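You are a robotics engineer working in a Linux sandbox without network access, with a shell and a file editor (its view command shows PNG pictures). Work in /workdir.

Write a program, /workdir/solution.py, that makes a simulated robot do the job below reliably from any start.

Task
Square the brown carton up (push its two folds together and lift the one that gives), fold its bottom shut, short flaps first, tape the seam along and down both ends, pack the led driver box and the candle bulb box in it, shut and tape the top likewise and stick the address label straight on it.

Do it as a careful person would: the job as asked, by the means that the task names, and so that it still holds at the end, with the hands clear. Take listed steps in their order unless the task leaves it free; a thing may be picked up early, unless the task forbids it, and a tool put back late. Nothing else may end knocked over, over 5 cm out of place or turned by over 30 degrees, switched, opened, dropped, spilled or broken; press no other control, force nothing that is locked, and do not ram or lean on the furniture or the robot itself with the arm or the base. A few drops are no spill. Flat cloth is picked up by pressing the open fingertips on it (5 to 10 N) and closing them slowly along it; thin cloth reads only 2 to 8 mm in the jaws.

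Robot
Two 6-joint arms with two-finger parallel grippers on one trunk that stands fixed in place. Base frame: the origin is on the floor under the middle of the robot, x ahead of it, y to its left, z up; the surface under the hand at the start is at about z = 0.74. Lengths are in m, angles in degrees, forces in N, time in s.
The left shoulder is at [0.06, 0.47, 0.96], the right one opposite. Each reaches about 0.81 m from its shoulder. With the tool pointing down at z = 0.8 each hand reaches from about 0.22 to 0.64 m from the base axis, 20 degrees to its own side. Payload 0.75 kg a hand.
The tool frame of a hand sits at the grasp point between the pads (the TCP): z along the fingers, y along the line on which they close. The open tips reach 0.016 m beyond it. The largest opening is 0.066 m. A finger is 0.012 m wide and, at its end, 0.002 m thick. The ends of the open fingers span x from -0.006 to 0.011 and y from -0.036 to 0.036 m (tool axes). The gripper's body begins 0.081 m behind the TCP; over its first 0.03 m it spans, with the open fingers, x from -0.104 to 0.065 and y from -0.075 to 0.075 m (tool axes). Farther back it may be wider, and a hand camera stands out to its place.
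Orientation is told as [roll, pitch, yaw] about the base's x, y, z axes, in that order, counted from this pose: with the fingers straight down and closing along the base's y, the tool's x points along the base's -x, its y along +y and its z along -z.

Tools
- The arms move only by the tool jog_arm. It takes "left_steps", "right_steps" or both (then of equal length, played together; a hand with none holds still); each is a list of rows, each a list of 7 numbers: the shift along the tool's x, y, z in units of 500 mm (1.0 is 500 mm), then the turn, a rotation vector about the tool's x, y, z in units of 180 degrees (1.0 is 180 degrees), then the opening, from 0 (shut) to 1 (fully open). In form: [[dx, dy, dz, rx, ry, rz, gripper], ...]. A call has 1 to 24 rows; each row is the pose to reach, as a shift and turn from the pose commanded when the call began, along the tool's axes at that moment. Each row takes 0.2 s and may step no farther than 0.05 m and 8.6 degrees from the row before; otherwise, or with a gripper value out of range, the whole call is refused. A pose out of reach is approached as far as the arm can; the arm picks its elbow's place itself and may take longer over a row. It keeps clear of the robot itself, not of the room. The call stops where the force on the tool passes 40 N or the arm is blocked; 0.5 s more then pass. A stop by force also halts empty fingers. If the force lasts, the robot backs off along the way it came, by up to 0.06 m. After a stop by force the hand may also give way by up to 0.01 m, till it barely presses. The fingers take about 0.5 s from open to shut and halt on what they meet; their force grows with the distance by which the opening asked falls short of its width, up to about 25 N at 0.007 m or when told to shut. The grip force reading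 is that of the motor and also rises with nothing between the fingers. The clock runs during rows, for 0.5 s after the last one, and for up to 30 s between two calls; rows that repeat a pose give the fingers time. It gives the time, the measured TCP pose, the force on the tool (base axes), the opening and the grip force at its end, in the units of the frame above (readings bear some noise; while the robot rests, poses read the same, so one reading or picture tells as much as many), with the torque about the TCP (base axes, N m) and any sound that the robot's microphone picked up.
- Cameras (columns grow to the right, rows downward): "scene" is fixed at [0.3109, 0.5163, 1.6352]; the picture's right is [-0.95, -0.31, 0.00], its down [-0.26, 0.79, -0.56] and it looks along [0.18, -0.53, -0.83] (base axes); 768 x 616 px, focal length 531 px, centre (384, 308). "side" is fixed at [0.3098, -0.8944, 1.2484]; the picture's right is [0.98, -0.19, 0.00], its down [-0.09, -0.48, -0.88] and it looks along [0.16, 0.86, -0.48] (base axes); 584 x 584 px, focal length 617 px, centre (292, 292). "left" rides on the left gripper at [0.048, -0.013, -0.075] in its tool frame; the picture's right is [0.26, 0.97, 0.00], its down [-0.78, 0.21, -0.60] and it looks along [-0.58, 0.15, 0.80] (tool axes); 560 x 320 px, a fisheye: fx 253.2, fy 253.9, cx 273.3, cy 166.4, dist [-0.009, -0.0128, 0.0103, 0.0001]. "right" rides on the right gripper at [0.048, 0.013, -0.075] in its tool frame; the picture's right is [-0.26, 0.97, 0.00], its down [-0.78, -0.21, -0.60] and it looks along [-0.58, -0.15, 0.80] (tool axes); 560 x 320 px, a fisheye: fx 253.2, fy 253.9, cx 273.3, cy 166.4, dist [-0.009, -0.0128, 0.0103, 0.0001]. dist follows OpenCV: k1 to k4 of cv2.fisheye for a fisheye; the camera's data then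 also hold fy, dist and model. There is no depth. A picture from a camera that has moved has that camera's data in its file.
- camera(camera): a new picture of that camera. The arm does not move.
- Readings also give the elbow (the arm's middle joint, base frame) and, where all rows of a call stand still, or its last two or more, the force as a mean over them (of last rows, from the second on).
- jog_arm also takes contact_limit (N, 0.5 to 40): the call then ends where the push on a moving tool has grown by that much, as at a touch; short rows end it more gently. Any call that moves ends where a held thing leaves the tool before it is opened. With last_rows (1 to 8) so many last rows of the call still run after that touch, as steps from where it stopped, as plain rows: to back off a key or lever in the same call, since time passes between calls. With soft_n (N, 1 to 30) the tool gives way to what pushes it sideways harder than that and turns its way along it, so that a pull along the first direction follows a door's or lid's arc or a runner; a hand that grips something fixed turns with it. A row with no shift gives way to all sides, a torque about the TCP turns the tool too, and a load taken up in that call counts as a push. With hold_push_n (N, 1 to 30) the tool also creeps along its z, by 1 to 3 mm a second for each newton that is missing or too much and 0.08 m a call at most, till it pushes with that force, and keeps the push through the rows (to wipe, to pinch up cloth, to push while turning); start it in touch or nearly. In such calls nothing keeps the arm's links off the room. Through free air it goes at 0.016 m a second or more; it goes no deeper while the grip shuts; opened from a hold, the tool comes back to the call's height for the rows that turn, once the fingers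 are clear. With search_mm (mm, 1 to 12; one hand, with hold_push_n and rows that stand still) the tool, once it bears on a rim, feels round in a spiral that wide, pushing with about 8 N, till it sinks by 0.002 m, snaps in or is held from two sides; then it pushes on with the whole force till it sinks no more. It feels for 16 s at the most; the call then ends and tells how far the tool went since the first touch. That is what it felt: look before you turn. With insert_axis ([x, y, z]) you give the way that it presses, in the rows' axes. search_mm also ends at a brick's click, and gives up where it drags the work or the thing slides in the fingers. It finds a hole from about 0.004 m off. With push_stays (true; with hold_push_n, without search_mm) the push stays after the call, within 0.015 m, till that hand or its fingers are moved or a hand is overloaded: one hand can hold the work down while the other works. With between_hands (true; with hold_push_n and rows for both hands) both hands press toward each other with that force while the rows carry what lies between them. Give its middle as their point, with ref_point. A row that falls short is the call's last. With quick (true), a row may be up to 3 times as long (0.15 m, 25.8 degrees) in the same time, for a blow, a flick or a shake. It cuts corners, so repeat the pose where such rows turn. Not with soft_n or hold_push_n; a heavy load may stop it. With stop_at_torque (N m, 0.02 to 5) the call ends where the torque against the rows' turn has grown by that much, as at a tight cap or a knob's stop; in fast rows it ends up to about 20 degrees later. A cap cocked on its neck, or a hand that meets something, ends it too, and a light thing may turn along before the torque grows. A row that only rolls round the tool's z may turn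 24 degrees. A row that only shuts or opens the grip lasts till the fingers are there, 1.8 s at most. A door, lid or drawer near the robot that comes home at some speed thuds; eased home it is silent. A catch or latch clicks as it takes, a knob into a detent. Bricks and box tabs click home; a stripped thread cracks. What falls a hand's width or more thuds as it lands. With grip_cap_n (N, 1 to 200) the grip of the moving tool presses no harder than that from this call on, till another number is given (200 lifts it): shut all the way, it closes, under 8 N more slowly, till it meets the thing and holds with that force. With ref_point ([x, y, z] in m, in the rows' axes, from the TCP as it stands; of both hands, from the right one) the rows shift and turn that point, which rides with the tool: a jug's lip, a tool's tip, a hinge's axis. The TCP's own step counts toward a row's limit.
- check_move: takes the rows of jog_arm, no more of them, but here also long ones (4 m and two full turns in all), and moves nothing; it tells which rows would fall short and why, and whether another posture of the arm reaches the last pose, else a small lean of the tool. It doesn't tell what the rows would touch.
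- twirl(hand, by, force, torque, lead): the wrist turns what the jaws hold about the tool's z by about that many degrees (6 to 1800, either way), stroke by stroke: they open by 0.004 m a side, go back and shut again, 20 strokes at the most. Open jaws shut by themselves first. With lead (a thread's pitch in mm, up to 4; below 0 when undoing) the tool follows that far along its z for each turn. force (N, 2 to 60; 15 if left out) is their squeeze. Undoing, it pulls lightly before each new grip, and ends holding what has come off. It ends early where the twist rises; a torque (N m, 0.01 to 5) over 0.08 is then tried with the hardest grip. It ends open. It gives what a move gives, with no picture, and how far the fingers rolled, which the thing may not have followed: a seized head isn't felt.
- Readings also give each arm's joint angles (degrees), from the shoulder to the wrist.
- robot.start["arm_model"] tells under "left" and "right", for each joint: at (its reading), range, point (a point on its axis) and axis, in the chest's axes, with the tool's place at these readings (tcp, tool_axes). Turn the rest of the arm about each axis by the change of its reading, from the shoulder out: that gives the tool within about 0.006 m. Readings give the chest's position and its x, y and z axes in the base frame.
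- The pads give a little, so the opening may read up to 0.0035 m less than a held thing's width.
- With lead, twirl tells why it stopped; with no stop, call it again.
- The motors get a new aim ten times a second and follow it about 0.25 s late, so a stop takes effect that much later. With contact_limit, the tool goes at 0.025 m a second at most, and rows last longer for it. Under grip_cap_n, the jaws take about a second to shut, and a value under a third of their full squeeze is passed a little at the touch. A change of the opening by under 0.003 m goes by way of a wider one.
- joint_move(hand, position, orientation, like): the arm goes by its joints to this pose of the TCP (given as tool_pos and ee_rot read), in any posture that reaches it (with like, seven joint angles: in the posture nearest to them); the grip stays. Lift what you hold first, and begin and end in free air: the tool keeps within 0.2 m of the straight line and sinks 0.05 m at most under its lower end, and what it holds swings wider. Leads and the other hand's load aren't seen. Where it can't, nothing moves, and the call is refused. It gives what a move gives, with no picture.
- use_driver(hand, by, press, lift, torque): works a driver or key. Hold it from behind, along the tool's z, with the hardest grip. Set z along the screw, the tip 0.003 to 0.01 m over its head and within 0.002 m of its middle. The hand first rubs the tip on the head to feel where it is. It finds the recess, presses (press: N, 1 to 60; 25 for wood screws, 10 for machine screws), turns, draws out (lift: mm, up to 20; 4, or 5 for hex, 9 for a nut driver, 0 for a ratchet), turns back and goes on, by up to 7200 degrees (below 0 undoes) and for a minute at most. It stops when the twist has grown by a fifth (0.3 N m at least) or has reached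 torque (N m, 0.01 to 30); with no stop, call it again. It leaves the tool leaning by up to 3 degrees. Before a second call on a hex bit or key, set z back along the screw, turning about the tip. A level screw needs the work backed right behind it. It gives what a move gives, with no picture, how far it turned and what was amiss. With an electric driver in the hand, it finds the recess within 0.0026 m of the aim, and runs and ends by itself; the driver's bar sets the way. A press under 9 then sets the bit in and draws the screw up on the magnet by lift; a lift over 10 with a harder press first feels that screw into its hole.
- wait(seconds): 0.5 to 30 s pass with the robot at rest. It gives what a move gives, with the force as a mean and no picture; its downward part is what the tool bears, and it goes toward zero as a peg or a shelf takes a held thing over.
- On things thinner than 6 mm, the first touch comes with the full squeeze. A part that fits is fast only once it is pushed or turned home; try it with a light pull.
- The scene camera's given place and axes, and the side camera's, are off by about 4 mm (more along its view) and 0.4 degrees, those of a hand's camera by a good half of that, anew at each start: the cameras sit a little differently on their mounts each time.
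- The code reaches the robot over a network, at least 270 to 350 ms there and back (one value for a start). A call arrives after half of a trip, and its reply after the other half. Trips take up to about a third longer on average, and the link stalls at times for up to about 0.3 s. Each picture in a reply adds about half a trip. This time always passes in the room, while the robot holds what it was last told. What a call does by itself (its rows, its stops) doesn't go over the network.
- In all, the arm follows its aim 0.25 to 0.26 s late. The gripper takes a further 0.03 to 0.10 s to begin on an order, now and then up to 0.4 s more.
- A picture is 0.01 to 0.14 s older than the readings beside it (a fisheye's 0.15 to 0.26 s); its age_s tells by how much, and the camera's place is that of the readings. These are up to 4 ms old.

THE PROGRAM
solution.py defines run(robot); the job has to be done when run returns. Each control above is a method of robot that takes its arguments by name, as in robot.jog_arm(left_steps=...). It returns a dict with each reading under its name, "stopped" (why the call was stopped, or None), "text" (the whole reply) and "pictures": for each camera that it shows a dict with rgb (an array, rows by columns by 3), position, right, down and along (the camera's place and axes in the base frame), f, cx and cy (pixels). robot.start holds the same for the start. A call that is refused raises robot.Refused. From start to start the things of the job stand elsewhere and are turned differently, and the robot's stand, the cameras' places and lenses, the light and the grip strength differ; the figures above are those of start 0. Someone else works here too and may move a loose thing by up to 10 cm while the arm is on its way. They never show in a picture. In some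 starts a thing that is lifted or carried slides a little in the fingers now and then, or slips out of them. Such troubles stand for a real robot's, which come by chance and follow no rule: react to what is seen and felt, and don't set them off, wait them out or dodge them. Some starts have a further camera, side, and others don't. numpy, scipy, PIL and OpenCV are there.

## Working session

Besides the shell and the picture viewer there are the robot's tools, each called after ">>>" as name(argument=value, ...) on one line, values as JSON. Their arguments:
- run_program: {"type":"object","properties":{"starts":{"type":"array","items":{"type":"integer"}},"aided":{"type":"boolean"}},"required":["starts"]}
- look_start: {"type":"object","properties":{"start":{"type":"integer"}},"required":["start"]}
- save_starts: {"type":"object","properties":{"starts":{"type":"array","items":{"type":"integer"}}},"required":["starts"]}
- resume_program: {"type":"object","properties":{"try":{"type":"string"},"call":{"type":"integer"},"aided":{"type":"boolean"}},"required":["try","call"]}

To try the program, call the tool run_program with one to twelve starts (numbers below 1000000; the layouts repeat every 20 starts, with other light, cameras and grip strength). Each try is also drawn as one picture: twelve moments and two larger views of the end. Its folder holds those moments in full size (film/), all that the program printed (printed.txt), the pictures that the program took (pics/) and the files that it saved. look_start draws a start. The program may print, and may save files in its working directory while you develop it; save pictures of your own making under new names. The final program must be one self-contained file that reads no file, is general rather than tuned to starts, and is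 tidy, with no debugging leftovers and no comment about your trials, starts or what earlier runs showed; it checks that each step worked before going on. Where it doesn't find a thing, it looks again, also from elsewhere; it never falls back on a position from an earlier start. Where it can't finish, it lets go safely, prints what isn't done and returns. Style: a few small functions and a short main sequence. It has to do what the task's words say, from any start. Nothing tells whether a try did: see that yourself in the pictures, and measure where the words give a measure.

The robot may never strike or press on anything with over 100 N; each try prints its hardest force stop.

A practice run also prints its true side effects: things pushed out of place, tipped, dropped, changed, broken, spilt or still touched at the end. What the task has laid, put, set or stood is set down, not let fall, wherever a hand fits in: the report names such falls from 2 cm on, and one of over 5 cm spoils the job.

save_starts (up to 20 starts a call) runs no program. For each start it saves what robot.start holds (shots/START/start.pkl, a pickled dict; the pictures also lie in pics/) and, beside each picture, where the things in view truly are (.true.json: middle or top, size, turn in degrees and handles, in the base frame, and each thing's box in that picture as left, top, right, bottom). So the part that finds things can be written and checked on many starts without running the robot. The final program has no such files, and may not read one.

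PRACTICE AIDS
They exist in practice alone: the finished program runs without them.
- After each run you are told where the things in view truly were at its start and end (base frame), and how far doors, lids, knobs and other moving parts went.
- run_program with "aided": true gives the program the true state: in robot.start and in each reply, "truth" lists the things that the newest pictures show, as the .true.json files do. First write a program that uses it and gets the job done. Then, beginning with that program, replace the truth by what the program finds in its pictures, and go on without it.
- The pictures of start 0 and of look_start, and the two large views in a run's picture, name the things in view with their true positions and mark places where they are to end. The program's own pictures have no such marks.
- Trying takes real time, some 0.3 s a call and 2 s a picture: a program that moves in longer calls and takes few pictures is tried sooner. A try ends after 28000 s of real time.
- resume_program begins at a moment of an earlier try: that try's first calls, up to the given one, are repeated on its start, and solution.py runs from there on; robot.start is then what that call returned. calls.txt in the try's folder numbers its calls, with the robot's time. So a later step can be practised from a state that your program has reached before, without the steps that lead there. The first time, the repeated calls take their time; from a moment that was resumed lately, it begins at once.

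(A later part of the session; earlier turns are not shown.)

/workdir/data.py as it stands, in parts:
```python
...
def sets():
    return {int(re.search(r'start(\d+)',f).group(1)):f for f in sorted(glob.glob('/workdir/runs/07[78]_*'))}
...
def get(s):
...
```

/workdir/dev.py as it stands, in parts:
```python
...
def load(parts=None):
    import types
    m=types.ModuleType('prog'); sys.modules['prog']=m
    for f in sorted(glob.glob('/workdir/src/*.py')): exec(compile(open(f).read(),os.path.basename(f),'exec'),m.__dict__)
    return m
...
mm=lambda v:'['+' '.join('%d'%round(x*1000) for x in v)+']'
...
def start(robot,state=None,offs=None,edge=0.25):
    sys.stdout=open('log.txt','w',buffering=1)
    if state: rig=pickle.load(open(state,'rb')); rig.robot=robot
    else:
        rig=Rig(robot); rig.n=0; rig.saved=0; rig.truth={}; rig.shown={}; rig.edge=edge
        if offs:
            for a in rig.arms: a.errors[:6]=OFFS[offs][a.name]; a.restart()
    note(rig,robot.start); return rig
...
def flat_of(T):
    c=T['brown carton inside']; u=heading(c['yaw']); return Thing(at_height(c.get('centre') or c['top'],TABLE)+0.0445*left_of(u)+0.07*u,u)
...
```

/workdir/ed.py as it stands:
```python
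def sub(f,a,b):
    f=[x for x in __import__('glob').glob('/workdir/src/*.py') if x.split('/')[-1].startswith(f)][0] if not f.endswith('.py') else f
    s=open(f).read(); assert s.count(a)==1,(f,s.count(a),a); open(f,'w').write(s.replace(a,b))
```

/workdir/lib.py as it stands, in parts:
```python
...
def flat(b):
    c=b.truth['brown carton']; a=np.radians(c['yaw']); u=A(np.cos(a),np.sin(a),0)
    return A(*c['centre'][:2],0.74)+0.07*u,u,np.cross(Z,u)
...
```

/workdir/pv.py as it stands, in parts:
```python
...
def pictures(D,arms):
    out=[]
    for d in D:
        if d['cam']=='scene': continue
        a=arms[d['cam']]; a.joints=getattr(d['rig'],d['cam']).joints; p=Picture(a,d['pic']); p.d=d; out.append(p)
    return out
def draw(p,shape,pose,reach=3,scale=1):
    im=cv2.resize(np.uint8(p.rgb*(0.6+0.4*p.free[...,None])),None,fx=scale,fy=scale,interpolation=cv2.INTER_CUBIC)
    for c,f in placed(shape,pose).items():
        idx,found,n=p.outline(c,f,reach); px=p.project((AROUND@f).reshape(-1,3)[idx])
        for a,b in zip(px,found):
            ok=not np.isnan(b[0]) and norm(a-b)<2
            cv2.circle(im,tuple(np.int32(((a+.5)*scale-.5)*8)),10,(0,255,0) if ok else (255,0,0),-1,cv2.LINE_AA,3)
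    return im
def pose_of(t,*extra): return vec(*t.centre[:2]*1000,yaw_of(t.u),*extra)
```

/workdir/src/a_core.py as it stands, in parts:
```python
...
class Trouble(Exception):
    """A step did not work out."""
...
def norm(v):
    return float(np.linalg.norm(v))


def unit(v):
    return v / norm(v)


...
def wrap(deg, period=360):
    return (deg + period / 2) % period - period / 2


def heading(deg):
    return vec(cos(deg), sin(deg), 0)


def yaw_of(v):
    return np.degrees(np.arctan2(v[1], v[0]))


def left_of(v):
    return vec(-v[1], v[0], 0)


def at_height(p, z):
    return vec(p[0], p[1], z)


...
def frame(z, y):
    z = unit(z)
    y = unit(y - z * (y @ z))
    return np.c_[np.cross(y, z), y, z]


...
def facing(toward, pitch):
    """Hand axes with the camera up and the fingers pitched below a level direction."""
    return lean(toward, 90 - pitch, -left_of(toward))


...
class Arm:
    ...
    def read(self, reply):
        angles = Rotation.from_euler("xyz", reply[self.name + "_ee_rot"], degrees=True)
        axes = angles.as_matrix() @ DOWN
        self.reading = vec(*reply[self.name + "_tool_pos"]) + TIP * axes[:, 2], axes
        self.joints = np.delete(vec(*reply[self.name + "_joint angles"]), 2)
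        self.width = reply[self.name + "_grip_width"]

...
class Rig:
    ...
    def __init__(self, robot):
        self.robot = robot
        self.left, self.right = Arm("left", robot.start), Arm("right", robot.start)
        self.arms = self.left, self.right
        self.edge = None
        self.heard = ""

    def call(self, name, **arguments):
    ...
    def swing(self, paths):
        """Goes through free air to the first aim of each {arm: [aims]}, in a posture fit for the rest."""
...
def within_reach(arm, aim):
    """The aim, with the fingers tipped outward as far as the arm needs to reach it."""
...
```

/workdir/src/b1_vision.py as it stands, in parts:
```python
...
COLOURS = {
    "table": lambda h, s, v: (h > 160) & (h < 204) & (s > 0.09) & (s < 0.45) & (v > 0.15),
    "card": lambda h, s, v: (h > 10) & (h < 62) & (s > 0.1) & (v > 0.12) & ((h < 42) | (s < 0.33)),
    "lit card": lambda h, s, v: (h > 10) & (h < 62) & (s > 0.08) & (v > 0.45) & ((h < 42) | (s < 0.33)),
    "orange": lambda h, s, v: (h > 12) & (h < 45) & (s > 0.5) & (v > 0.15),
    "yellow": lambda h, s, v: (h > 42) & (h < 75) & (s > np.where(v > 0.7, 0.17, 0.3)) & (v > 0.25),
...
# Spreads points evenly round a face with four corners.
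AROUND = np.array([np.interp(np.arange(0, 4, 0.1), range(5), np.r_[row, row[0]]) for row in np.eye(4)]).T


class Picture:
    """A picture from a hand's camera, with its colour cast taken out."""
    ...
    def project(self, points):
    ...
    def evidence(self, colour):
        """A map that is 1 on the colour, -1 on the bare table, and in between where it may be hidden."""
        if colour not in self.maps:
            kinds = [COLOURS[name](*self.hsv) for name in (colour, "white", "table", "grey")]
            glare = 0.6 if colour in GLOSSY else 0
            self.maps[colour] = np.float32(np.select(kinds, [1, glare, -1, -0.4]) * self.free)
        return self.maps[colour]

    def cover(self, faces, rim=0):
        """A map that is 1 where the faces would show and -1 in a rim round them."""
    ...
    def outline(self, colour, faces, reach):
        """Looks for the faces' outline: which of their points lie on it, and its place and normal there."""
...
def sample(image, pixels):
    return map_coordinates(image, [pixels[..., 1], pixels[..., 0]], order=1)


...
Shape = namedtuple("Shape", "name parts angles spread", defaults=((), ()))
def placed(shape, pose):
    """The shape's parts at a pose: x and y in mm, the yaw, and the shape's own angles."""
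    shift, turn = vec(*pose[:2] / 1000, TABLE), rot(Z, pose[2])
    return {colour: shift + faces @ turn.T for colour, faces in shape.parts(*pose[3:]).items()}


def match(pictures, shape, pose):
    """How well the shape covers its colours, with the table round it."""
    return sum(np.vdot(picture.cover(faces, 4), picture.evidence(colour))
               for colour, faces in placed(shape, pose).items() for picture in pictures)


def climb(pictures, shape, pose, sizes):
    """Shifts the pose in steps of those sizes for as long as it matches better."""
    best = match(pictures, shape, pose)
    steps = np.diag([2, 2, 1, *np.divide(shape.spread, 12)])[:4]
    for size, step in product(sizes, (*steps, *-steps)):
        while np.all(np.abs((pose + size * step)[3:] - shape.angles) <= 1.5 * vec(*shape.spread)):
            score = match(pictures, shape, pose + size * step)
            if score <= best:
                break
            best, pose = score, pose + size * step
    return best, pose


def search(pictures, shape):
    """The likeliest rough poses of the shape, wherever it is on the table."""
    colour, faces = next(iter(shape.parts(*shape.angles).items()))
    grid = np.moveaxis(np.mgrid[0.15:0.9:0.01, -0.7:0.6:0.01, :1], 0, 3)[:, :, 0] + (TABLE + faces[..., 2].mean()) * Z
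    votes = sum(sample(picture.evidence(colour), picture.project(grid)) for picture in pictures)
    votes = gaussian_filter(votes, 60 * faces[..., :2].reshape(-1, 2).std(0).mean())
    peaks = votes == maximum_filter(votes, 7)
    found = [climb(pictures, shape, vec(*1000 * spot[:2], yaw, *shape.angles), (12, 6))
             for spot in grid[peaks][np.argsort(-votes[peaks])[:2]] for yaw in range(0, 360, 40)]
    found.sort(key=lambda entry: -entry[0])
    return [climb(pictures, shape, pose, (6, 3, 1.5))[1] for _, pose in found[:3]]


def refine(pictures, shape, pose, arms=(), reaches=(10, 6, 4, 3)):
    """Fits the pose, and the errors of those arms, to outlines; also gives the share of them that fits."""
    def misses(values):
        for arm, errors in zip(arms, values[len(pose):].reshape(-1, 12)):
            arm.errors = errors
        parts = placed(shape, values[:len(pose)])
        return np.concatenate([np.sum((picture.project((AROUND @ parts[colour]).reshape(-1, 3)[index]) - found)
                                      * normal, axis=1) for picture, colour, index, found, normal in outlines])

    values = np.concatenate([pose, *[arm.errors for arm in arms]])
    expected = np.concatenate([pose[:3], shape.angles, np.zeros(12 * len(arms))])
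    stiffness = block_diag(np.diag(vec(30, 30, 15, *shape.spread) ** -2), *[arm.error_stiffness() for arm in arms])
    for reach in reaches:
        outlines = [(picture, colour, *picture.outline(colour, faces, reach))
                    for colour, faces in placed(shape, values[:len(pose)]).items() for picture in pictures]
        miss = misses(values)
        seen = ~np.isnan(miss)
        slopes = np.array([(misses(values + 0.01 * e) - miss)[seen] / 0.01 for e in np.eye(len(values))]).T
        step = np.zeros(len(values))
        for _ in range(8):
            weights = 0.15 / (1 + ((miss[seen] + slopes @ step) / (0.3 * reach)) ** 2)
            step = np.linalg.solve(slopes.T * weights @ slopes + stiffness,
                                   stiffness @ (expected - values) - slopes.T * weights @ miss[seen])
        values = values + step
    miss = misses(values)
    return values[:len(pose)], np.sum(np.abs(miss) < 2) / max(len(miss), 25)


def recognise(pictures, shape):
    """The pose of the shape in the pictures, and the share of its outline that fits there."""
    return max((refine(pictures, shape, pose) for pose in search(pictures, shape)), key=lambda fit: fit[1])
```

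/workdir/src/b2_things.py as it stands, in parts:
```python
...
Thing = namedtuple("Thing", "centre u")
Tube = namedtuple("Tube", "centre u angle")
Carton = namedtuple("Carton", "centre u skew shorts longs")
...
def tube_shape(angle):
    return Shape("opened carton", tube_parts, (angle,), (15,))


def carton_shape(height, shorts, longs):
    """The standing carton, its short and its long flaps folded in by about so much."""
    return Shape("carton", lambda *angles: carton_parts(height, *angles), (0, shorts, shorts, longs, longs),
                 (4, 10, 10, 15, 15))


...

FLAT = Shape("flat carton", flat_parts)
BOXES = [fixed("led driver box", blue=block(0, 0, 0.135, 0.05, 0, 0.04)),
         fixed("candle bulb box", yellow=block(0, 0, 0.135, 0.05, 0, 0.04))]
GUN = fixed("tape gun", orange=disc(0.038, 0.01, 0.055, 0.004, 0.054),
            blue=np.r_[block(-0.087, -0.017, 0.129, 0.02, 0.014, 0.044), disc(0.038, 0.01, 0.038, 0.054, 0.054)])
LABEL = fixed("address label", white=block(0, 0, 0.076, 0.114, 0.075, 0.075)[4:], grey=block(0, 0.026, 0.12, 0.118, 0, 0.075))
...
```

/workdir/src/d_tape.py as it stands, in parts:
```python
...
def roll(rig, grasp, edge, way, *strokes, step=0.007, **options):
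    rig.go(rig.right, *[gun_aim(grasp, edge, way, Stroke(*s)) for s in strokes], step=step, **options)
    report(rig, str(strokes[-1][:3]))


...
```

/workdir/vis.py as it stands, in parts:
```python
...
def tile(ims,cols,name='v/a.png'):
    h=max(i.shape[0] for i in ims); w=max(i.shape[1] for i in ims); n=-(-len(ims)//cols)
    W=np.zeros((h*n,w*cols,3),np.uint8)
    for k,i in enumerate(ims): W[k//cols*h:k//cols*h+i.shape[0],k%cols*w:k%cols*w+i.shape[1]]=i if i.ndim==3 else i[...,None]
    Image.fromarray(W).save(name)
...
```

```bash
cd /workdir; cat data.py pv.py t1.py t5.py vis.py; cat t4.py | head -60
```

```text
import glob,pickle,re,os,json
import numpy as np
from PIL import Image
import dev
def sets():
    return {int(re.search(r'start(\d+)',f).group(1)):f for f in sorted(glob.glob('/workdir/runs/07[78]_*'))}
def raw(f):
    p=json.load(open(f[:-4]+'.json')); p['rgb']=np.array(Image.open(f).convert('RGB')); return p
def get(s):
    d=sets()[s]; D=[]
    ns=[int(l.split()[0]) for l in open(d+'/calls.txt') if 'camera' in l]
    for n,f in zip(ns,[f for f in sorted(glob.glob(d+'/pics/*.png')) if '/000_' not in f]):
        rig=pickle.load(open(f'{d}/state_{n}.pkl','rb'))
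        D.append(dict(cam=f[:-4].split('_')[-1],pic=raw(f),rig=rig,truth=rig.truth))
    names=[n for n in D[12]['truth'] if n.endswith(' box')]
    for x,t in zip(D,['scene']+['flat']*12+names+['label','gun','scene2']): x['tag']=t
    return D
"""perception test helpers"""
from data import *
from dev import *
from vis import tile
import time
def pictures(D,arms):
    out=[]
    for d in D:
        if d['cam']=='scene': continue
        a=arms[d['cam']]; a.joints=getattr(d['rig'],d['cam']).joints; p=Picture(a,d['pic']); p.d=d; out.append(p)
    return out
def draw(p,shape,pose,reach=3,scale=1):
    im=cv2.resize(np.uint8(p.rgb*(0.6+0.4*p.free[...,None])),None,fx=scale,fy=scale,interpolation=cv2.INTER_CUBIC)
    for c,f in placed(shape,pose).items():
        idx,found,n=p.outline(c,f,reach); px=p.project((AROUND@f).reshape(-1,3)[idx])
        for a,b in zip(px,found):
            ok=not np.isnan(b[0]) and norm(a-b)<2
            cv2.circle(im,tuple(np.int32(((a+.5)*scale-.5)*8)),10,(0,255,0) if ok else (255,0,0),-1,cv2.LINE_AA,3)
    return im
def pose_of(t,*extra): return vec(*t.centre[:2]*1000,yaw_of(t.u),*extra)
from pv import *
CAL={}
for s in (map(int,sys.argv[1:]) if sys.argv[1:] else sorted(sets())):
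    D=get(s); arms={a.name:a for a in D[0]['rig'].arms}
    Ps=[p for p in pictures(D,arms) if p.d['tag']=='flat']; t=time.time()
    true=pose_of(flat_of(D[12]['truth']))
    pose=search([Ps[0],Ps[6]],FLAT); t1=time.time()-t; e0=pose-true
    if abs(wrap(e0[2]))>90: pose[2]+=180
    pose,q=refine(Ps,FLAT,pose,list(arms.values()),(24,20,16,12,8,6,4,3,3))
    e=pose-true; e[2]=wrap(e[2]); e0[2]=wrap(e0[2],180)
    print(s,e0.round(),e.round(1),'q%.2f'%q,'t %.1f %.1f'%(t1,time.time()-t),*[a.errors[:6].round(1) for a in arms.values()])
    CAL[s]={n:a.errors for n,a in arms.items()}
if not sys.argv[1:]: pickle.dump(CAL,open('CAL.pkl','wb'))
tile([draw(p,FLAT,pose) for p in Ps[::3]],2)
from pv import *
CAL=pickle.load(open('CAL.pkl','rb')); ims=[]; im2=[]
for s in sorted(sets()):
    D=get(s); arms={a.name:a for a in D[0]['rig'].arms}
    for n,a in arms.items(): a.errors=CAL[s][n].copy()
    for p in pictures(D[13:],arms):
        tag=p.d['tag']; sh={'label':LABEL,'gun':GUN,**{b.name:b for b in BOXES}}[tag]; T=p.d['truth'][{'label':'address label','gun':'blue tape gun'}.get(tag,tag)]
        t=time.time(); pose,q=recognise([p],sh); e=pose-vec(*vec(*T['centre'][:2])*1e3,T['yaw']); e[2]=wrap(e[2],180 if 'box' in tag else 360)
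        bad=np.abs(e).max()>4 or q<0.7
        if bad or 'box' not in tag: print(s,tag[:3],e.round(1),'q%.2f'%q,end=' | ')
        if 'box' in tag and not bad: continue
        c=np.int32(p.project(vec(*T['centre']))); x=np.clip(c[0]-90,0,380); y=np.clip(c[1]-75,0,170)
        (ims if 'box' in tag else im2).append(draw(p,sh,pose,scale=2)[2*y:2*y+300,2*x:2*x+360])
tile([cv2.resize(i,(240,200),interpolation=cv2.INTER_AREA) for i in ims],7); tile(im2,4,'v/b.png')
from lib import *
import cv2
from PIL import Image
class Cam:
    def __init__(s,p):
        s.rgb=np.asarray(p['rgb']); s.p=np.array(p['position'],float)
        M=np.c_[p['right'],p['down'],p['along']]; U,_,V=np.linalg.svd(M); s.R=U@V
        s.f=A(p['f'],p.get('fy',p['f'])); s.c=A(p['cx'],p['cy']); s.k=np.array(p['dist']) if p.get('model')=='fisheye' else None
    def moved(s,x):
        import copy; c=copy.copy(s); c.p=s.p+x[:3]; c.R=Rot.from_rotvec(x[3:6]).as_matrix()@s.R; return c
    def proj(s,P):
        d=(np.asarray(P)-s.p)@s.R
        if s.k is None: return s.c+s.f*d[...,:2]/np.maximum(d[...,2:],1e-3)-0.5
        r=np.linalg.norm(d[...,:2],axis=-1,keepdims=True)+1e-12; t=np.arctan2(r,d[...,2:]); t2=np.minimum(t*t,2.0)
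        return s.c+s.f*d[...,:2]/r*t*(1+t2*(s.k[0]+t2*(s.k[1]+t2*(s.k[2]+t2*s.k[3]))))-0.5
    def ray(s,uv):
        m=(np.asarray(uv,float)+0.5-s.c)/s.f
        if s.k is None: d=np.concatenate([m,np.ones_like(m[...,:1])],-1)
        else:
            r=np.linalg.norm(m,axis=-1,keepdims=True)+1e-12; t=r.copy()
            for _ in range(6): t2=t*t; t=r/(1+t2*(s.k[0]+t2*(s.k[1]+t2*(s.k[2]+t2*s.k[3]))))
            d=np.concatenate([m/r*np.sin(t),np.cos(t)],-1)
        return (d/np.linalg.norm(d,axis=-1,keepdims=True))@s.R.T
    def onz(s,uv,z):
        d=s.ray(uv); return s.p+d*((z-s.p[2])/d[...,2:])
    def rect(s,o,ex,ey,w,h,res,img=None):
        a,b=np.meshgrid((np.arange(round(w/res))+.5)*res-w/2,h/2-(np.arange(round(h/res))+.5)*res)
        uv=s.proj(o+a[...,None]*ex+b[...,None]*ey).astype(np.float32)
        return cv2.remap(s.rgb if img is None else img,uv[...,0],uv[...,1],cv2.INTER_CUBIC)
def loadpic(f):
    p=json.load(open(f[:-4]+'.json')); p['rgb']=np.array(Image.open(f).convert('RGB')); return p
def tile(ims,cols,name='v/a.png'):
    h=max(i.shape[0] for i in ims); w=max(i.shape[1] for i in ims); n=-(-len(ims)//cols)
    W=np.zeros((h*n,w*cols,3),np.uint8)
    for k,i in enumerate(ims): W[k//cols*h:k//cols*h+i.shape[0],k%cols*w:k%cols*w+i.shape[1]]=i if i.ndim==3 else i[...,None]
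    Image.fromarray(W).save(name)
def flat_truth(T):
    c=T['brown carton']; a=np.radians(c['yaw']); u=A(np.cos(a),np.sin(a),0)
    return A(*c['centre'][:2],0.74)+0.07*u,u,np.cross(Z,u)
from scipy.ndimage import map_coordinates, gaussian_filter1d
def seg(a,b,n,m=0.008):
    a,b=A(*a),A(*b); L=np.linalg.norm(b-a); t=np.linspace(m,L-m,max(2,int(L/0.01)))/L
    return a+t[:,None]*(b-a),np.tile(A(*n),(len(t),1))
def flat_edges():
    E=[]
    for s in (1,-1):
        E+=[seg((-.167,s*.1185,.007),(-.032,s*.1185,.012),(0,s,0)),seg((-.026,s*.1212,.0125),(.168,s*.1212,.0125),(0,s,0)),
            seg((-.167,s*.05,.007),(-.167,s*.1185,.007),(-1,0,0)),seg((.168,s*.05,.0125),(.168,s*.121,.0125),(1,0,0)),
            seg((-.032,s*.05,.012),(-.032,s*.1185,.012),(1,0,0)),seg((-.026,s*.05,.0125),(-.026,s*.121,.0125),(-1,0,0))]
    E+=[seg((-.171,-.047,.007),(-.171,.047,.007),(-1,0,0)),seg((.171,-.047,.0125),(.171,.047,.0125),(1,0,0))]
    return np.vstack([e[0] for e in E]),np.vstack([e[1] for e in E])
def find_edges(cam,F,P,T,N,rng,valid=None,thr=4):
    uv=cam.proj(P); t=cam.proj(P+T*1e-3)-uv; n=t[:,::-1]*[1,-1]; n/=np.linalg.norm(n,axis=1,keepdims=True)+1e-12
    n*=np.sign(((cam.proj(P+N*1e-3)-uv)*n).sum(1))[:,None]
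    s=np.arange(-rng-2,rng+2.01,0.5); Q=uv[:,None]+s[None,:,None]*n[:,None]
    pr=map_coordinates(F,[Q[...,1],Q[...,0]],order=1,mode='nearest')
    g=-gaussian_filter1d(pr,1.6,axis=1,order=1)*2
    ok=map_coordinates(np.ones(F.shape,np.float32) if valid is None else valid.astype(np.float32),[Q[...,1],Q[...,0]],order=0,cval=0)>0.5
    g=g*ok; g[:,:4]=0; g[:,-4:]=0
    k=np.clip((g*(1-0.5*(s/(rng+2))**2)).argmax(1),1,len(s)-2); i=np.arange(len(P))
    a,b,c=g[i,k-1],g[i,k],g[i,k+1]; d=s[k]+0.5*np.clip(0.5*(a-c)/np.minimum(a-2*b+c,-1e-6),-1,1)
    return uv+d[:,None]*n,n,(b>thr)&(a>0)&(c>0)
from pv import *
st=pickle.load(open('shots/10/start.pkl','rb')); ims=[]
for f in sorted(glob.glob('runs/054_*/look_*.pkl')+glob.glob('runs/07[36]_*/look_*.pkl'),key=lambda f:int(f.split('look_')[1].split('_')[0])):
    L=pickle.load(open(f,'rb')); k=L['kind']
    if k not in('tube','carton'): continue
    Ps=[]
    for d in L['pics']:
        if d.get('model')!='fisheye': continue
        n=min(('left','right'),key=lambda n:norm(Arm(n,st).forward(L['joints'][n])[0]-d['position']))
        a=Arm(n,st); a.joints=L['joints'][n]; a.errors=L['errors'][n]; Ps.append(Picture(a,d))
    T=L['true']; t=time.time()
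    if k=='tube': sh=tube_shape(40 if T.angle<60 else 90); true=pose_of(T,T.angle)
    else:
        r=lambda v:min((0,-35,50,90),key=lambda x:abs(x-v.mean()))
        sh=carton_shape(T.centre[2],r(T.shorts),r(T.longs)); true=pose_of(T,T.skew,*T.shorts,*T.longs)
    p0,q=recognise(Ps,sh)
    if abs(wrap(p0[2]-true[2]))>90: p0[2]+=180; p0[4:]=p0[[5,4,7,6]] if k=='carton' else p0[4:]; p0[3]=p0[3] if k=='carton' else 180-p0[3]
    p,q=refine(Ps,sh,p0); e=p-true; e[2]=wrap(e[2]); e0=p0-true; e0[2]=wrap(e0[2])
    print(f[5:8],f.split('look_')[1][:-4],true[3:].round(),e0[:4].round(),e.round(1),'q%.2f'%q,'%.1fs'%(time.time()-t))
    ims+=[draw(x,sh,p)[:260,80:480] for x in Ps]
tile(ims[:12],4); tile(ims[12:],4,'v/b.png')
```

```bash
cd /workdir; grep -n "def watch" -A12 old_b_stub.py; grep -n "def viewpoint" -A10 old_b_stub.py
cat > /tmp/e.py <<'E'
from ed import sub
f='/workdir/src/b1_vision.py'
sub(f,'''    steps = np.diag([2, 2, 1, *np.divide(shape.spread, 12)])[:4]
''','''    steps = block_diag(2 * rot(Z, pose[2])[:2, :2].T, np.diag([1, *np.divide(shape.spread, 12)]))[:4]
''')
sub(f,'''    votes = gaussian_filter(votes, 60 * faces[..., :2].reshape(-1, 2).std(0).mean())
    peaks = votes == maximum_filter(votes, 7)
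    found = [climb(pictures, shape, vec(*1000 * spot[:2], yaw, *shape.angles), (12, 6))
             for spot in grid[peaks][np.argsort(-votes[peaks])[:2]] for yaw in range(0, 360, 40)]
    found.sort(key=lambda entry: -entry[0])
    return [climb(pictures, shape, pose, (6, 3, 1.5))[1] for _, pose in found[:3]]
''','''    size = 60 * faces[..., :2].reshape(-1, 2).std(0).mean()
    votes = gaussian_filter(votes, size) - 0.7 * gaussian_filter(votes, 2.5 * size)
    peaks = votes == maximum_filter(votes, 7)
    for spot in grid[peaks][np.argsort(-votes[peaks])[:3]]:
        found = [climb(pictures, shape, vec(*1000 * spot[:2], yaw, *shape.angles), (12, 6)) for yaw in range(0, 360, 40)]
        for _, pose in sorted(found, key=lambda entry: -entry[0])[:3]:
            yield climb(pictures, shape, pose, (6, 3, 1.5))[1]
''')
E
python3 /tmp/e.py; time python3 t5.py
```

```text
20:def watch(rig, target, arms, distance=0.455):
21-    """Pictures of the target from the scene camera and from each arm's own side."""
22-    rig.swing({arm: [viewpoint(arm, target, -75 * arm.side, 50, distance)] for arm in arms})
23-    return [photograph(rig, name) for name in ["scene"] + [arm.name for arm in arms]]
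24-
25-
26-def rest(rig, *arms):
27-    """Takes hands out of the way and out of the scene camera's sight."""
28-    rig.swing({arm: [Aim(vec(0.3, 0.045 + 0.515 * arm.side, 1.02), facing(-arm.side * Y, 80), 1)] for arm in arms})
11:def viewpoint(arm, target, yaw, pitch, distance, roll=0):
12-    """The aim at which the hand's camera looks at the target, the wrist that far off or as near as it gets."""
13-    wanted = target - distance * (heading(yaw) * cos(pitch) - Z * sin(pitch)) - arm.shoulder
14-    wrist = arm.shoulder + unit(wanted) * np.clip(norm(wanted), 0.27, 0.56)
15-    sight = unit(target - wrist)
16-    axes = rot(sight, roll) @ frame(sight, -left_of(sight)) @ rot(Y, 8)
17-    return Aim(wrist + HAND * axes[:, 2], axes, 1)
18-
19-
20-def watch(rig, target, arms, distance=0.455):
21-    """Pictures of the target from the scene camera and from each arm's own side."""
2 lab [-0.2 -0.1  0.3] q0.70 | 2 gun [-1.5  2.   0.5] q0.91 | 4 lab [-0.1  1.  -1.5] q0.76 | 4 gun [-1.8 -1.8 -0.7] q0.84 | 5 led [-4.8 -3.  -1.5] q0.92 | 7 lab [-1.5  4.   0.1] q0.80 | 7 gun [0.6 6.  0.1] q0.93 | 8 led [4.5 3.7 0.7] q0.96 | 14 led [ -25.7 -219.8  -86.4] q1.00 | 18 lab [-0.2  0.8 -0.8] q0.82 | 18 gun [ 0.3 -1.8  0.1] q0.91 | 
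real	0m19.610s
user	0m19.086s
sys	0m0.322s
```

```bash
cd /workdir; cat > /tmp/t.py <<'E'
from pv import *
CAL=pickle.load(open('CAL.pkl','rb')); s=14
D=get(s); arms={a.name:a for a in D[0]['rig'].arms}
for n,a in arms.items(): a.errors=CAL[s][n].copy()
p=[p for p in pictures(D[13:],arms) if p.d['tag'].startswith('led')][0]; sh=BOXES[0]
for c in search([p],sh):
    po,q=refine([p],sh,c); print(po.round(),round(q,2),round(match([p],sh,po)),len(p.outline('blue',placed(sh,po)['blue'],3)[0]))
print(p.d['truth']['led driver box']['centre'])
tile([draw(p,sh,recognise([p],sh)[0],scale=1)],1)
E
python3 /tmp/t.py
```

```text
[424.  84.   8.] 0.96 5246 77
[424.  84. 188.] 0.97 5262 77
[424.  84. 368.] 0.96 5301 77
[ 400. -138.  101.] 1.0 1334 36
[ 400. -138.  281.] 1.0 1324 36
[ 400. -138.  281.] 1.0 1334 36
[711.  37.  87.] 0.94 925 32
[711.  37. 267.] 0.94 917 32
[711.  37. 267.] 0.94 925 32
[0.426, 0.082, 0.76]
```

View /workdir/v/a.png

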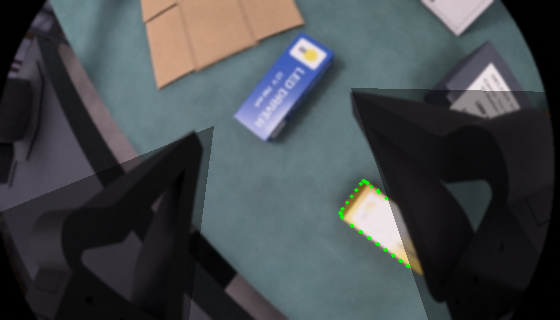

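```bash
cd /workdir; cat > /tmp/e.py <<'E'
from ed import sub
f='/workdir/src/b1_vision.py'
sub(f,'''def climb(''','''def coloured(pictures, shape, pose):
    """The share of the shape that shows its colours."""
    seen = np.concatenate([picture.evidence(colour)[picture.cover(faces) > 0]
                           for colour, faces in placed(shape, pose).items() for picture in pictures])
    return np.sum(seen == 1) / max(len(seen), 300)


def climb(''')
sub(f,'''    miss = misses(values)
    return values[:len(pose)], np.sum(np.abs(miss) < 2) / max(len(miss), 25)
''','''    miss, pose = misses(values), values[:len(pose)]
    return pose, np.sum(np.abs(miss) < 2) / max(len(miss), 25) * min(4 * coloured(pictures, shape, pose), 1)
''')
sub(f,'also gives the share of them that fits','also tells how well it fits, 0 to 1')
sub(f,'and the share of its outline that fits there','and how well it fits there')
E
python3 /tmp/e.py; sed -i 's/or q<0.7/or q<0.8/' t5.py; python3 t5.py; python3 - <<'E'
from pv import *
CAL=pickle.load(open('CAL.pkl','rb')); ims=[]
for s in (0,3,7,12):
    D=get(s); arms={a.name:a for a in D[0]['rig'].arms}
    for n,a in arms.items(): a.errors=CAL[s][n].copy()
    Ps=pictures(D[:15],arms)
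    g=np.moveaxis(np.mgrid[0.95:0.1:-0.004,0.7:-0.8:-0.004,:1],0,3)[:,:,0]+TABLE*Z
    use=[Ps[i] for i in (1,2,3,4,7,8,9,10)]
    v=sum(sample(np.float32(COLOURS['table'](*p.hsv))*p.free,p.project(g)) for p in use); n=sum(sample(p.free,p.project(g)) for p in use)
    ims.append(np.uint8(np.dstack([255*(n<0.5),255*v/np.maximum(n,.1),255*v/np.maximum(n,.1)])))
tile(ims,4)
E
```

```text
2 lab [-0.2 -0.1  0.3] q0.70 | 2 gun [-1.5  2.   0.5] q0.91 | 4 led [-1.   1.2 -0.3] q0.78 | 4 lab [-0.1  1.  -1.5] q0.76 | 4 gun [-1.8 -1.8 -0.7] q0.84 | 5 led [-4.8 -3.  -1.5] q0.92 | 7 can [-0.2  0.8 -0.5] q0.42 | 7 lab [-1.5  4.   0.1] q0.80 | 7 gun [0.6 6.  0.1] q0.93 | 8 led [4.5 3.7 0.7] q0.96 | 18 can [-0.3  1.9 -0.1] q0.76 | 18 lab [-0.2  0.8 -0.8] q0.82 | 18 gun [ 0.3 -1.8  0.1] q0.91 | 
```

View /workdir/v/a.png

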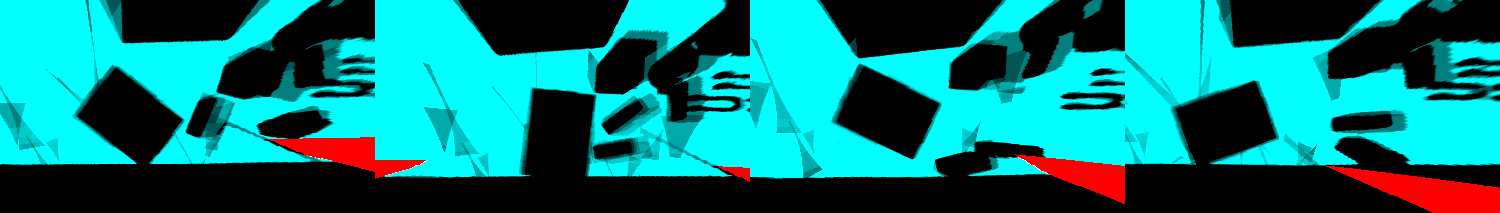

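```bash
cd /workdir; ls runs/*/held_*.pkl | sed 's/held.*//' | uniq -c; python3 - <<'E'
from pv import *
fs=sorted(glob.glob('runs/*/held_*.pkl')); L=[pickle.load(open(f,'rb')) for f in fs]
pv=np.array([l['hold'][1] for l in L]); print(pv.round())
o=np.argsort(pv); pick=[o[0],o[len(o)//3],o[2*len(o)//3],o[-1]]
for i in pick: print(fs[i],mm(L[i]['hold'][0]),np.round(L[i]['hold'][1:3]))
tile([np.uint8(L[i]['pic']['rgb']) for i in pick],2)
E
```

```text
     19 runs/075_start10/
[60. 50. 43. 42. 42. 43. 43. 44. 44. 44. 45. 45. 45. 45. 45. 44. 45. 46. 45.]
runs/075_start10/held_263.pkl [-51 -13 -15] [42.  4.]
runs/075_start10/held_277.pkl [-52 -13 -17] [44.  5.]
runs/075_start10/held_285.pkl [-53 -13 -17] [45.  4.]
runs/075_start10/held_251.pkl [-47 -20 -18] [60.  0.]
```

View /workdir/v/a.png

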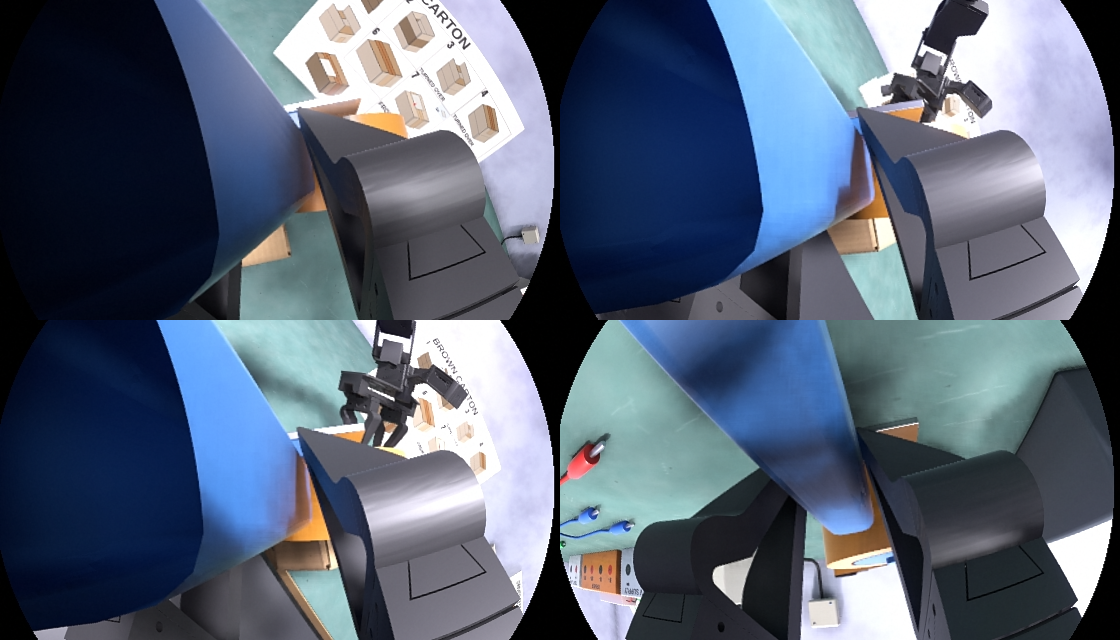

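```bash
cd /workdir; cat > /tmp/e.py <<'E'
from ed import sub
f='/workdir/src/b2_things.py'
s=open(f).read(); s=s[:s.index('\n\ndef viewpoint')]; open(f,'w').write(s)
sub('a','''        self.edge = None
''','''        self.edge = None              # x of the table's front edge
        self.places = {}              # where each thing was last seen
''')
sub(f,'Shape("opened carton"','Shape("carton"'); sub(f,'Shape("flat carton"','Shape("carton"')
E
python3 /tmp/e.py
cat > src/b3_look.py <<'E'


# ---------------------------------------------------------------- looking

# A view is the line of sight's yaw (inward) and pitch, the wrist's distance and the hand's roll.
CALIBRATION_VIEWS = (45, 48, 0.48, -70), (105, 48, 0.45, 70), (80, 68, 0.46, 130), (20, 65, 0.5, -20)
OTHER_VIEWS = (0, 0, 0, 0), (0, 0, 0, 0), (-25, -12, 0.03, 0), (15, 8, 0.08, 30), (-10, -5, 0.1, -30), (0, -10, 0, 0)
GOOD_FIT = 0.66


def viewpoint(arm, target, yaw, pitch, distance, roll):
    """The aim at which the hand's camera looks at the target, the wrist that far off or as near as it gets."""
    wanted = target - distance * (heading(-arm.side * yaw) * cos(pitch) - Z * sin(pitch)) - arm.shoulder
    wrist = arm.shoulder + unit(wanted) * np.clip(norm(wanted), 0.27, 0.56)
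    sight = unit(target - wrist)
    axes = rot(sight, arm.side * roll) @ frame(sight, -left_of(sight)) @ rot(Y, 8)
    return Aim(wrist + HAND * axes[:, 2], axes, 1)


def rest(rig, *arms):
    """Takes hands out of the way."""
    rig.swing({arm: [Aim(vec(0.3, 0.45 * arm.side, 1.04), facing(-arm.side * Y, 80), 1)] for arm in arms})


def photograph(rig, arm):
    return Picture(arm, rig.call("camera", camera=arm.name)["pictures"][arm.name])


def look(rig, arms, target, view):
    rig.swing({arm: [viewpoint(arm, target, *view)] for arm in arms})
    return [photograph(rig, arm) for arm in arms]


def spot_of(pose, height=TABLE):
    return vec(*pose[:2] / 1000, height)


def locate(rig, shape, arms, height, view):
    """Looks for a thing where it was last, then from elsewhere; gives its pose and the pictures."""
    for change in OTHER_VIEWS:
        target = at_height(rig.places[shape.name], height)
        pictures = look(rig, arms, target, np.add(view, change))
        pose, fit = recognise(pictures, shape)
        if fit > 0.5:
            rig.places[shape.name] = spot_of(pose)
        if fit > GOOD_FIT and norm(spot_of(pose, height) - target) < 0.09:
            return pose, pictures
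    raise Trouble(f"the {shape.name} is not to be seen as it should be")


def confirm(rig, arm, shape, thing):
    """The thing as the hand sees it from close by, just before taking it."""
    pose, fit = refine([photograph(rig, arm)], shape, vec(*1000 * thing.centre[:2], yaw_of(thing.u)), (), (16, 12, 8, 5, 4))
    if fit < 0.4:
        raise Trouble(f"the {shape.name} has moved")
    return Thing(spot_of(pose, thing.centre[2]), heading(pose[2]))


def slots_first(pictures, pose):
    """The flat carton's pose, turned so that the slots between its flaps lie where its model has them."""
    def contrast(yaw):
        lines = np.moveaxis(np.mgrid[-0.036:-0.022:0.001, -0.11:0.11:0.005, :1], 0, 3)[:, :, 0]
        points = spot_of(pose, TABLE + 0.012) + lines @ rot(Z, yaw).T
        pixels = [(picture, picture.project(points)) for picture in pictures]
        return sum(np.std(sample(picture.hsv[2], at), 0) @ np.min(sample(picture.evidence("card"), at) > 0, 0)
                   for picture, at in pixels)
    return vec(*pose[:2], max(pose[2], pose[2] + 180, key=contrast))


def find_flat(rig):
    pose, pictures = locate(rig, FLAT, [rig.left], TABLE, (55, 58, 0.52, 0))
    pose = refine(pictures, FLAT, slots_first(pictures, pose))[0]
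    return Thing(spot_of(pose), heading(pose[2]))


def calibrate(rig, flat):
    """Learns the errors of both arms from pictures of the flat carton; gives that as they see it, and the pictures."""
    pictures = []
    for arm in rig.arms:
        pictures += [look(rig, [arm], flat.centre, view)[0] for view in CALIBRATION_VIEWS]
        rest(rig, arm)
    before = [arm.errors for arm in rig.arms]
    pose = vec(*1000 * flat.centre[:2], yaw_of(flat.u))
    pose, fit = refine(pictures, FLAT, pose, rig.arms, (24, 20, 16, 12, 8, 6, 4, 3, 3))
    for arm, errors in zip(rig.arms, before):
        arm.errors = arm.errors if fit > 0.8 else errors
        arm.planned = arm.planned + (arm.errors - errors)[:6]
    if fit <= 0.8:
        raise Trouble("the pictures of the flat carton do not agree")
    pose = slots_first(pictures, pose)
    return Thing(spot_of(pose), heading(pose[2])), pictures


def survey(rig):
    """Calibrates the arms, and finds the table's front edge and the things on the table."""
    rest(rig, *rig.arms)
    rig.places[FLAT.name] = vec(0.45, 0.15, TABLE)
    pictures = calibrate(rig, find_flat(rig))[1]
    pixels = [(picture, picture.project(GRID + TABLE * Z)) for picture in pictures]
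    bare = sum(sample(picture.evidence("table"), at) > 0.9 for picture, at in pixels)
    rig.edge = GRID[np.argmax(np.mean(bare > 1, 1) > 0.2), 0, 0] - 0.005
    pictures = [look(rig, [rig.right], vec(x, y, TABLE), (yaw, 58, 0.52, 0))[0]
                for x, y, yaw in ((0.4, -0.05, 60), (0.55, -0.15, 40), (0.4, -0.3, 60), (0.65, -0.45, 30))]
    for shape in (*BOXES, GUN, LABEL):
        rig.places[shape.name] = spot_of(recognise(pictures, shape)[0])


def find_tube(rig, arms, angle):
    """The opened carton, lying with its walls at about that angle; u points to the right."""
    pose, _ = locate(rig, tube_shape(angle), arms, TABLE + 0.06, (75, 50, 0.56, 0))
    if sin(pose[2]) > 0:
        return Tube(spot_of(pose), -heading(pose[2]), 180 - pose[3])
    return Tube(spot_of(pose), heading(pose[2]), pose[3])


def find_carton(rig, height, shorts, longs):
    """The standing carton, its upper flaps folded in by about those angles; u points ahead or to the right."""
    pose, _ = locate(rig, carton_shape(height, shorts, longs), rig.arms, height - 0.03, (75, 50, 0.56, 0))
    s = 1 if cos(pose[2] + 40) > 0 else -1
    return Carton(spot_of(pose, height), s * heading(pose[2]), pose[3], pose[4:6][::s], pose[6:][::s])


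def find_thing(rig, arm, shape, height, view):
    pose, _ = locate(rig, shape, [arm], TABLE + height, view)
    return Thing(spot_of(pose, TABLE + height), heading(pose[2]))


def find_box(rig, arm, shape):
    return find_thing(rig, arm, shape, 0.02, (60, 55, 0.43, 0))


def find_gun(rig):
    return find_thing(rig, rig.right, GUN, 0.029, (0, 62, 0.43, 180))


def find_label(rig):
    return find_thing(rig, rig.right, LABEL, 0.075, (50, 55, 0.42, 0))
E
cat > /tmp/e.py <<'E'
from ed import sub
f='/workdir/src/b1_vision.py'
sub(f,'''    grid = np.moveaxis(np.mgrid[0.15:0.9:0.01, -0.7:0.6:0.01, :1], 0, 3)[:, :, 0] + (TABLE + faces[..., 2].mean()) * Z
''','''    grid = GRID + (TABLE + faces[..., 2].mean()) * Z
''')
sub(f,'''range(5), np.r_[row, row[0]]) for row in np.eye(4)]).T
''','''range(5), np.r_[row, row[0]]) for row in np.eye(4)]).T
GRID = np.moveaxis(np.mgrid[0.15:0.9:0.01, -0.7:0.6:0.01, :1], 0, 3)[:, :, 0]
''')
E
python3 /tmp/e.py
cat > /tmp/t.py <<'E'
from pv import *
CAL=pickle.load(open('CAL.pkl','rb'))
for s in sorted(sets()):
    D=get(s); arms={a.name:a for a in D[0]['rig'].arms}
    Ps=pictures(D[:13],arms); true=pose_of(flat_of(D[12]['truth'])); r=''
    for p in Ps[:6]:
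        pose,q=recognise([p],FLAT); pose=slots_first([p],pose); r+=' %.2f%s'%(q,'' if abs(wrap(pose[2]-true[2]))<20 else 'X')
    for n,a in arms.items(): a.errors=CAL[s][n].copy()
    pics=[Ps[i] for i in (1,2,3,4,7,8,9,10)]
    pixels = [(picture, picture.project(GRID + TABLE * Z)) for picture in pics]
    bare = sum(sample(picture.evidence("table"), at) > 0.9 for picture, at in pixels)
    print(s,r,'edge %.3f'%(GRID[np.argmax(np.mean(bare > 1, 1) > 0.2), 0, 0] - 0.005),np.mean(bare>1,1)[3:19].round(1)*10//1 if s<3 else '')
E
python3 /tmp/t.py
```

```text
0  0.60 0.92 0.50 0.54 1.00 0.44 edge 0.295 [0. 0. 0. 0. 0. 0. 0. 0. 0. 0. 0. 0. 5. 8. 8. 7.]
1  0.85 0.84 0.81 0.88 0.81 0.86 edge 0.195 [0. 0. 5. 7. 7. 7. 7. 7. 6. 6. 6. 5. 5. 5. 5. 4.]
2  1.00 0.77 0.79 1.00 0.96 0.91 edge 0.245 [0. 0. 0. 0. 0. 0. 0. 8. 8. 8. 7. 6. 6. 6. 5. 5.]
3  0.82 0.76 0.96 0.87 0.87 0.93 edge 0.245 
4  0.48 0.53X 0.56X 0.67 0.68 0.62 edge 0.245 
5  0.63 0.60 0.78 1.00 0.92 0.80 edge 0.195 
6  0.54 0.78 0.77 0.73 0.88 0.70 edge 0.245 
7  0.71 0.64 0.97 0.72 0.57 0.94 edge 0.245 
8  0.59 0.65 0.59 0.77 0.70 0.60 edge 0.255 
9  0.52 0.75 0.72X 0.63X 0.68 0.62X edge 0.245 
11  0.70 0.47 0.59 0.72 0.73 0.57 edge 0.245 
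12  0.74 0.48 0.62 0.59 0.70 0.58 edge 0.295 
13  0.52 0.87 0.58 0.75 0.78 0.47 edge 0.245 
14  0.71X 0.78 0.52 0.56 0.78 0.54 edge 0.195 
15  0.67 0.69 0.68 0.73 0.91 0.58 edge 0.245 
16  0.63 0.86 0.83X 0.73 0.93 0.98 edge 0.245 
17  1.00 0.64 0.75 1.00 0.97 0.88 edge 0.295 
18  0.59 0.73 0.76X 0.83 1.00 0.48 edge 0.245 
```

```bash
cd /workdir; cat > /tmp/e.py <<'E'
from ed import sub
f='/workdir/src/b3_look.py'
s=open(f).read(); a=s.index('def calibrate'); b=s.index('    pixels = [(picture, picture.project(GRID')
s=s[:a]+'''def calibrate(rig):
    """Learns the errors of both arms from pictures of the flat carton; gives that as they see it, and the pictures."""
    pictures, before = [], [arm.errors for arm in rig.arms]
    for arm in rig.arms:
        pictures += [look(rig, [arm], rig.places[FLAT.name], view)[0] for view in CALIBRATION_VIEWS]
        rest(rig, arm)
    pose = refine(pictures, FLAT, recognise(pictures[3:4], FLAT)[0], rig.arms, (24, 20, 16, 12, 8, 6))[0]
    pose, fit = refine(pictures, FLAT, slots_first(pictures, pose), rig.arms, (6, 4, 3, 3))
    for arm, errors in zip(rig.arms, before):
        arm.errors = arm.errors if fit > 0.8 else errors
        arm.planned = arm.planned + (arm.errors - errors)[:6]
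    if fit <= 0.8:
        raise Trouble("the pictures of the flat carton do not agree")
    rig.places[FLAT.name] = spot_of(pose)
    return Thing(spot_of(pose), heading(pose[2])), pictures


def survey(rig):
    """Calibrates the arms, and finds the table's front edge and the things on the table."""
    rest(rig, *rig.arms)
    pictures = look(rig, [rig.left], vec(0.45, 0.15, TABLE), (50, 60, 0.58, 0))
    rig.places[FLAT.name] = spot_of(recognise(pictures, FLAT)[0])
    pictures = calibrate(rig)[1]
'''+s[b:]
open(f,'w').write(s)
E
python3 /tmp/e.py
cat > /tmp/t.py <<'E'
from pv import *
for s in sorted(sets()):
    D=get(s); arms={a.name:a for a in D[0]['rig'].arms}
    Ps=pictures(D[:13],arms); true=pose_of(flat_of(D[12]['truth'])); r=''; t=time.time()
    pics=[Ps[i] for i in (1,2,3,4,7,8,9,10)]; A=list(arms.values())
    pose = refine(pics, FLAT, recognise(pics[3:4], FLAT)[0], A, (24, 20, 16, 12, 8, 6))[0]
    pose, fit = refine(pics, FLAT, slots_first(pics, pose), A, (6, 4, 3, 3)); e=pose-true; e[2]=wrap(e[2]); t=time.time()-t
    for p in Ps[:6]:
        pose,q=recognise([p],FLAT); pose=slots_first([p],pose); r+=' %.2f%s'%(q,'' if abs(wrap(pose[2]-true[2]))<20 else 'X')
    print(s,e.round(1),'%.2f %.1fs'%(fit,t),r)
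E
python3 /tmp/t.py
```

```text
0 [-0.7  0.9 -0.2] 0.95 0.7s  0.94 0.98 1.00 0.98 0.95 0.89
1 [-2.1 -0.5  0.6] 0.95 0.7s  0.95 0.91 0.67 0.94 0.90 0.90
2 [-1.1  0.6  0.3] 0.94 0.7s  0.98 0.79 0.94 1.00 0.96 0.89
3 [0.5 0.7 1. ] 0.95 0.7s  1.00 1.00 0.98 0.98 0.98 0.93
4 [-1.   4.5 -0. ] 0.90 0.7s  0.95 0.94 0.91 0.98 1.00 0.92
5 [-2.8  0.8 -0. ] 0.96 0.7s  0.98 1.00 0.98 1.00 0.98 0.98
6 [0.1 1.2 0.2] 0.91 0.7s  0.98 0.96 0.92 0.75 0.91 0.88
7 [-1.1 -0.  -0.2] 0.97 0.7s  1.00 0.94 1.00 0.98 0.90 0.93
8 [ 1.3 -1.   0.3] 0.97 0.7s  1.00 1.00 0.98 0.95 0.98 1.00
9 [ 0.3 -2.3 -0.3] 0.93 0.7s  0.94 0.97 0.96 0.98 1.00 1.00
11 [ 0.2  2.5 -0.1] 0.96 0.7s  0.96 0.98 1.00 1.00 1.00 0.99
12 [-3.2 -1.8  0. ] 0.97 0.7s  1.00 1.00 0.96 0.98 0.98 0.83
13 [ 0.1  1.2 -0.2] 0.93 0.7s  0.99 0.98 0.98 0.96 1.00 0.98
14 [-3.3  1.3  0.8] 0.98 0.7s  1.00 0.88 0.98 1.00 0.95 0.93
15 [ 1.2  2.3 -0.3] 0.95 0.7s  0.96 1.00 0.98 0.93 0.94 0.97
16 [0.8 2.5 0.6] 0.98 0.7s  1.00 0.98 1.00 0.89 0.98 0.88
17 [ 1.5  0.4 -0.5] 0.97 0.7s  1.00 1.00 0.89 0.71 0.97 0.97
18 [0.8 0.2 0. ] 0.94 0.7s  0.89 0.94 0.96 0.96 1.00 0.95
```

```bash
cd /workdir; cat > /tmp/t.py <<'E'
from pv import *
TR=pickle.load(open('TR.pkl','rb')); st=pickle.load(open('shots/10/start.pkl','rb')); a=Arm('right',st)
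for s in range(20):
    T=TR[s]; r=''
    for n in ('led driver box','candle bulb box'):
        t=T[n]; c=at_height(t['centre'],TABLE+0.018); u=heading(t['yaw']); g=within_reach(a,Aim(c,facing(u,90))); z=g.axes[:,2]
        r+=' | %s y%4.0f lean %3.0f %3.0f'%(mm(c[:2]),wrap(t['yaw'],180),np.degrees(np.arcsin(abs(z@u))),np.degrees(np.arcsin(abs(z@left_of(u)))))
    g=T.get('blue tape gun'); l=T['address label']
    print(s,r,'gun',g and (mm(g['centre'][:2]),round(g['yaw'])),'lab',mm(l['centre'][:2]),round(l['yaw']))
E
python3 /tmp/t.py
```

```text
Traceback (most recent call last):
  File "/tmp/t.py", line 6, in <module>
    t=T[n]; c=at_height(t['centre'],TABLE+0.018); u=heading(t['yaw']); g=within_reach(a,Aim(c,facing(u,90))); z=g.axes[:,2]
      ~^^^
KeyError: 'led driver box'
```

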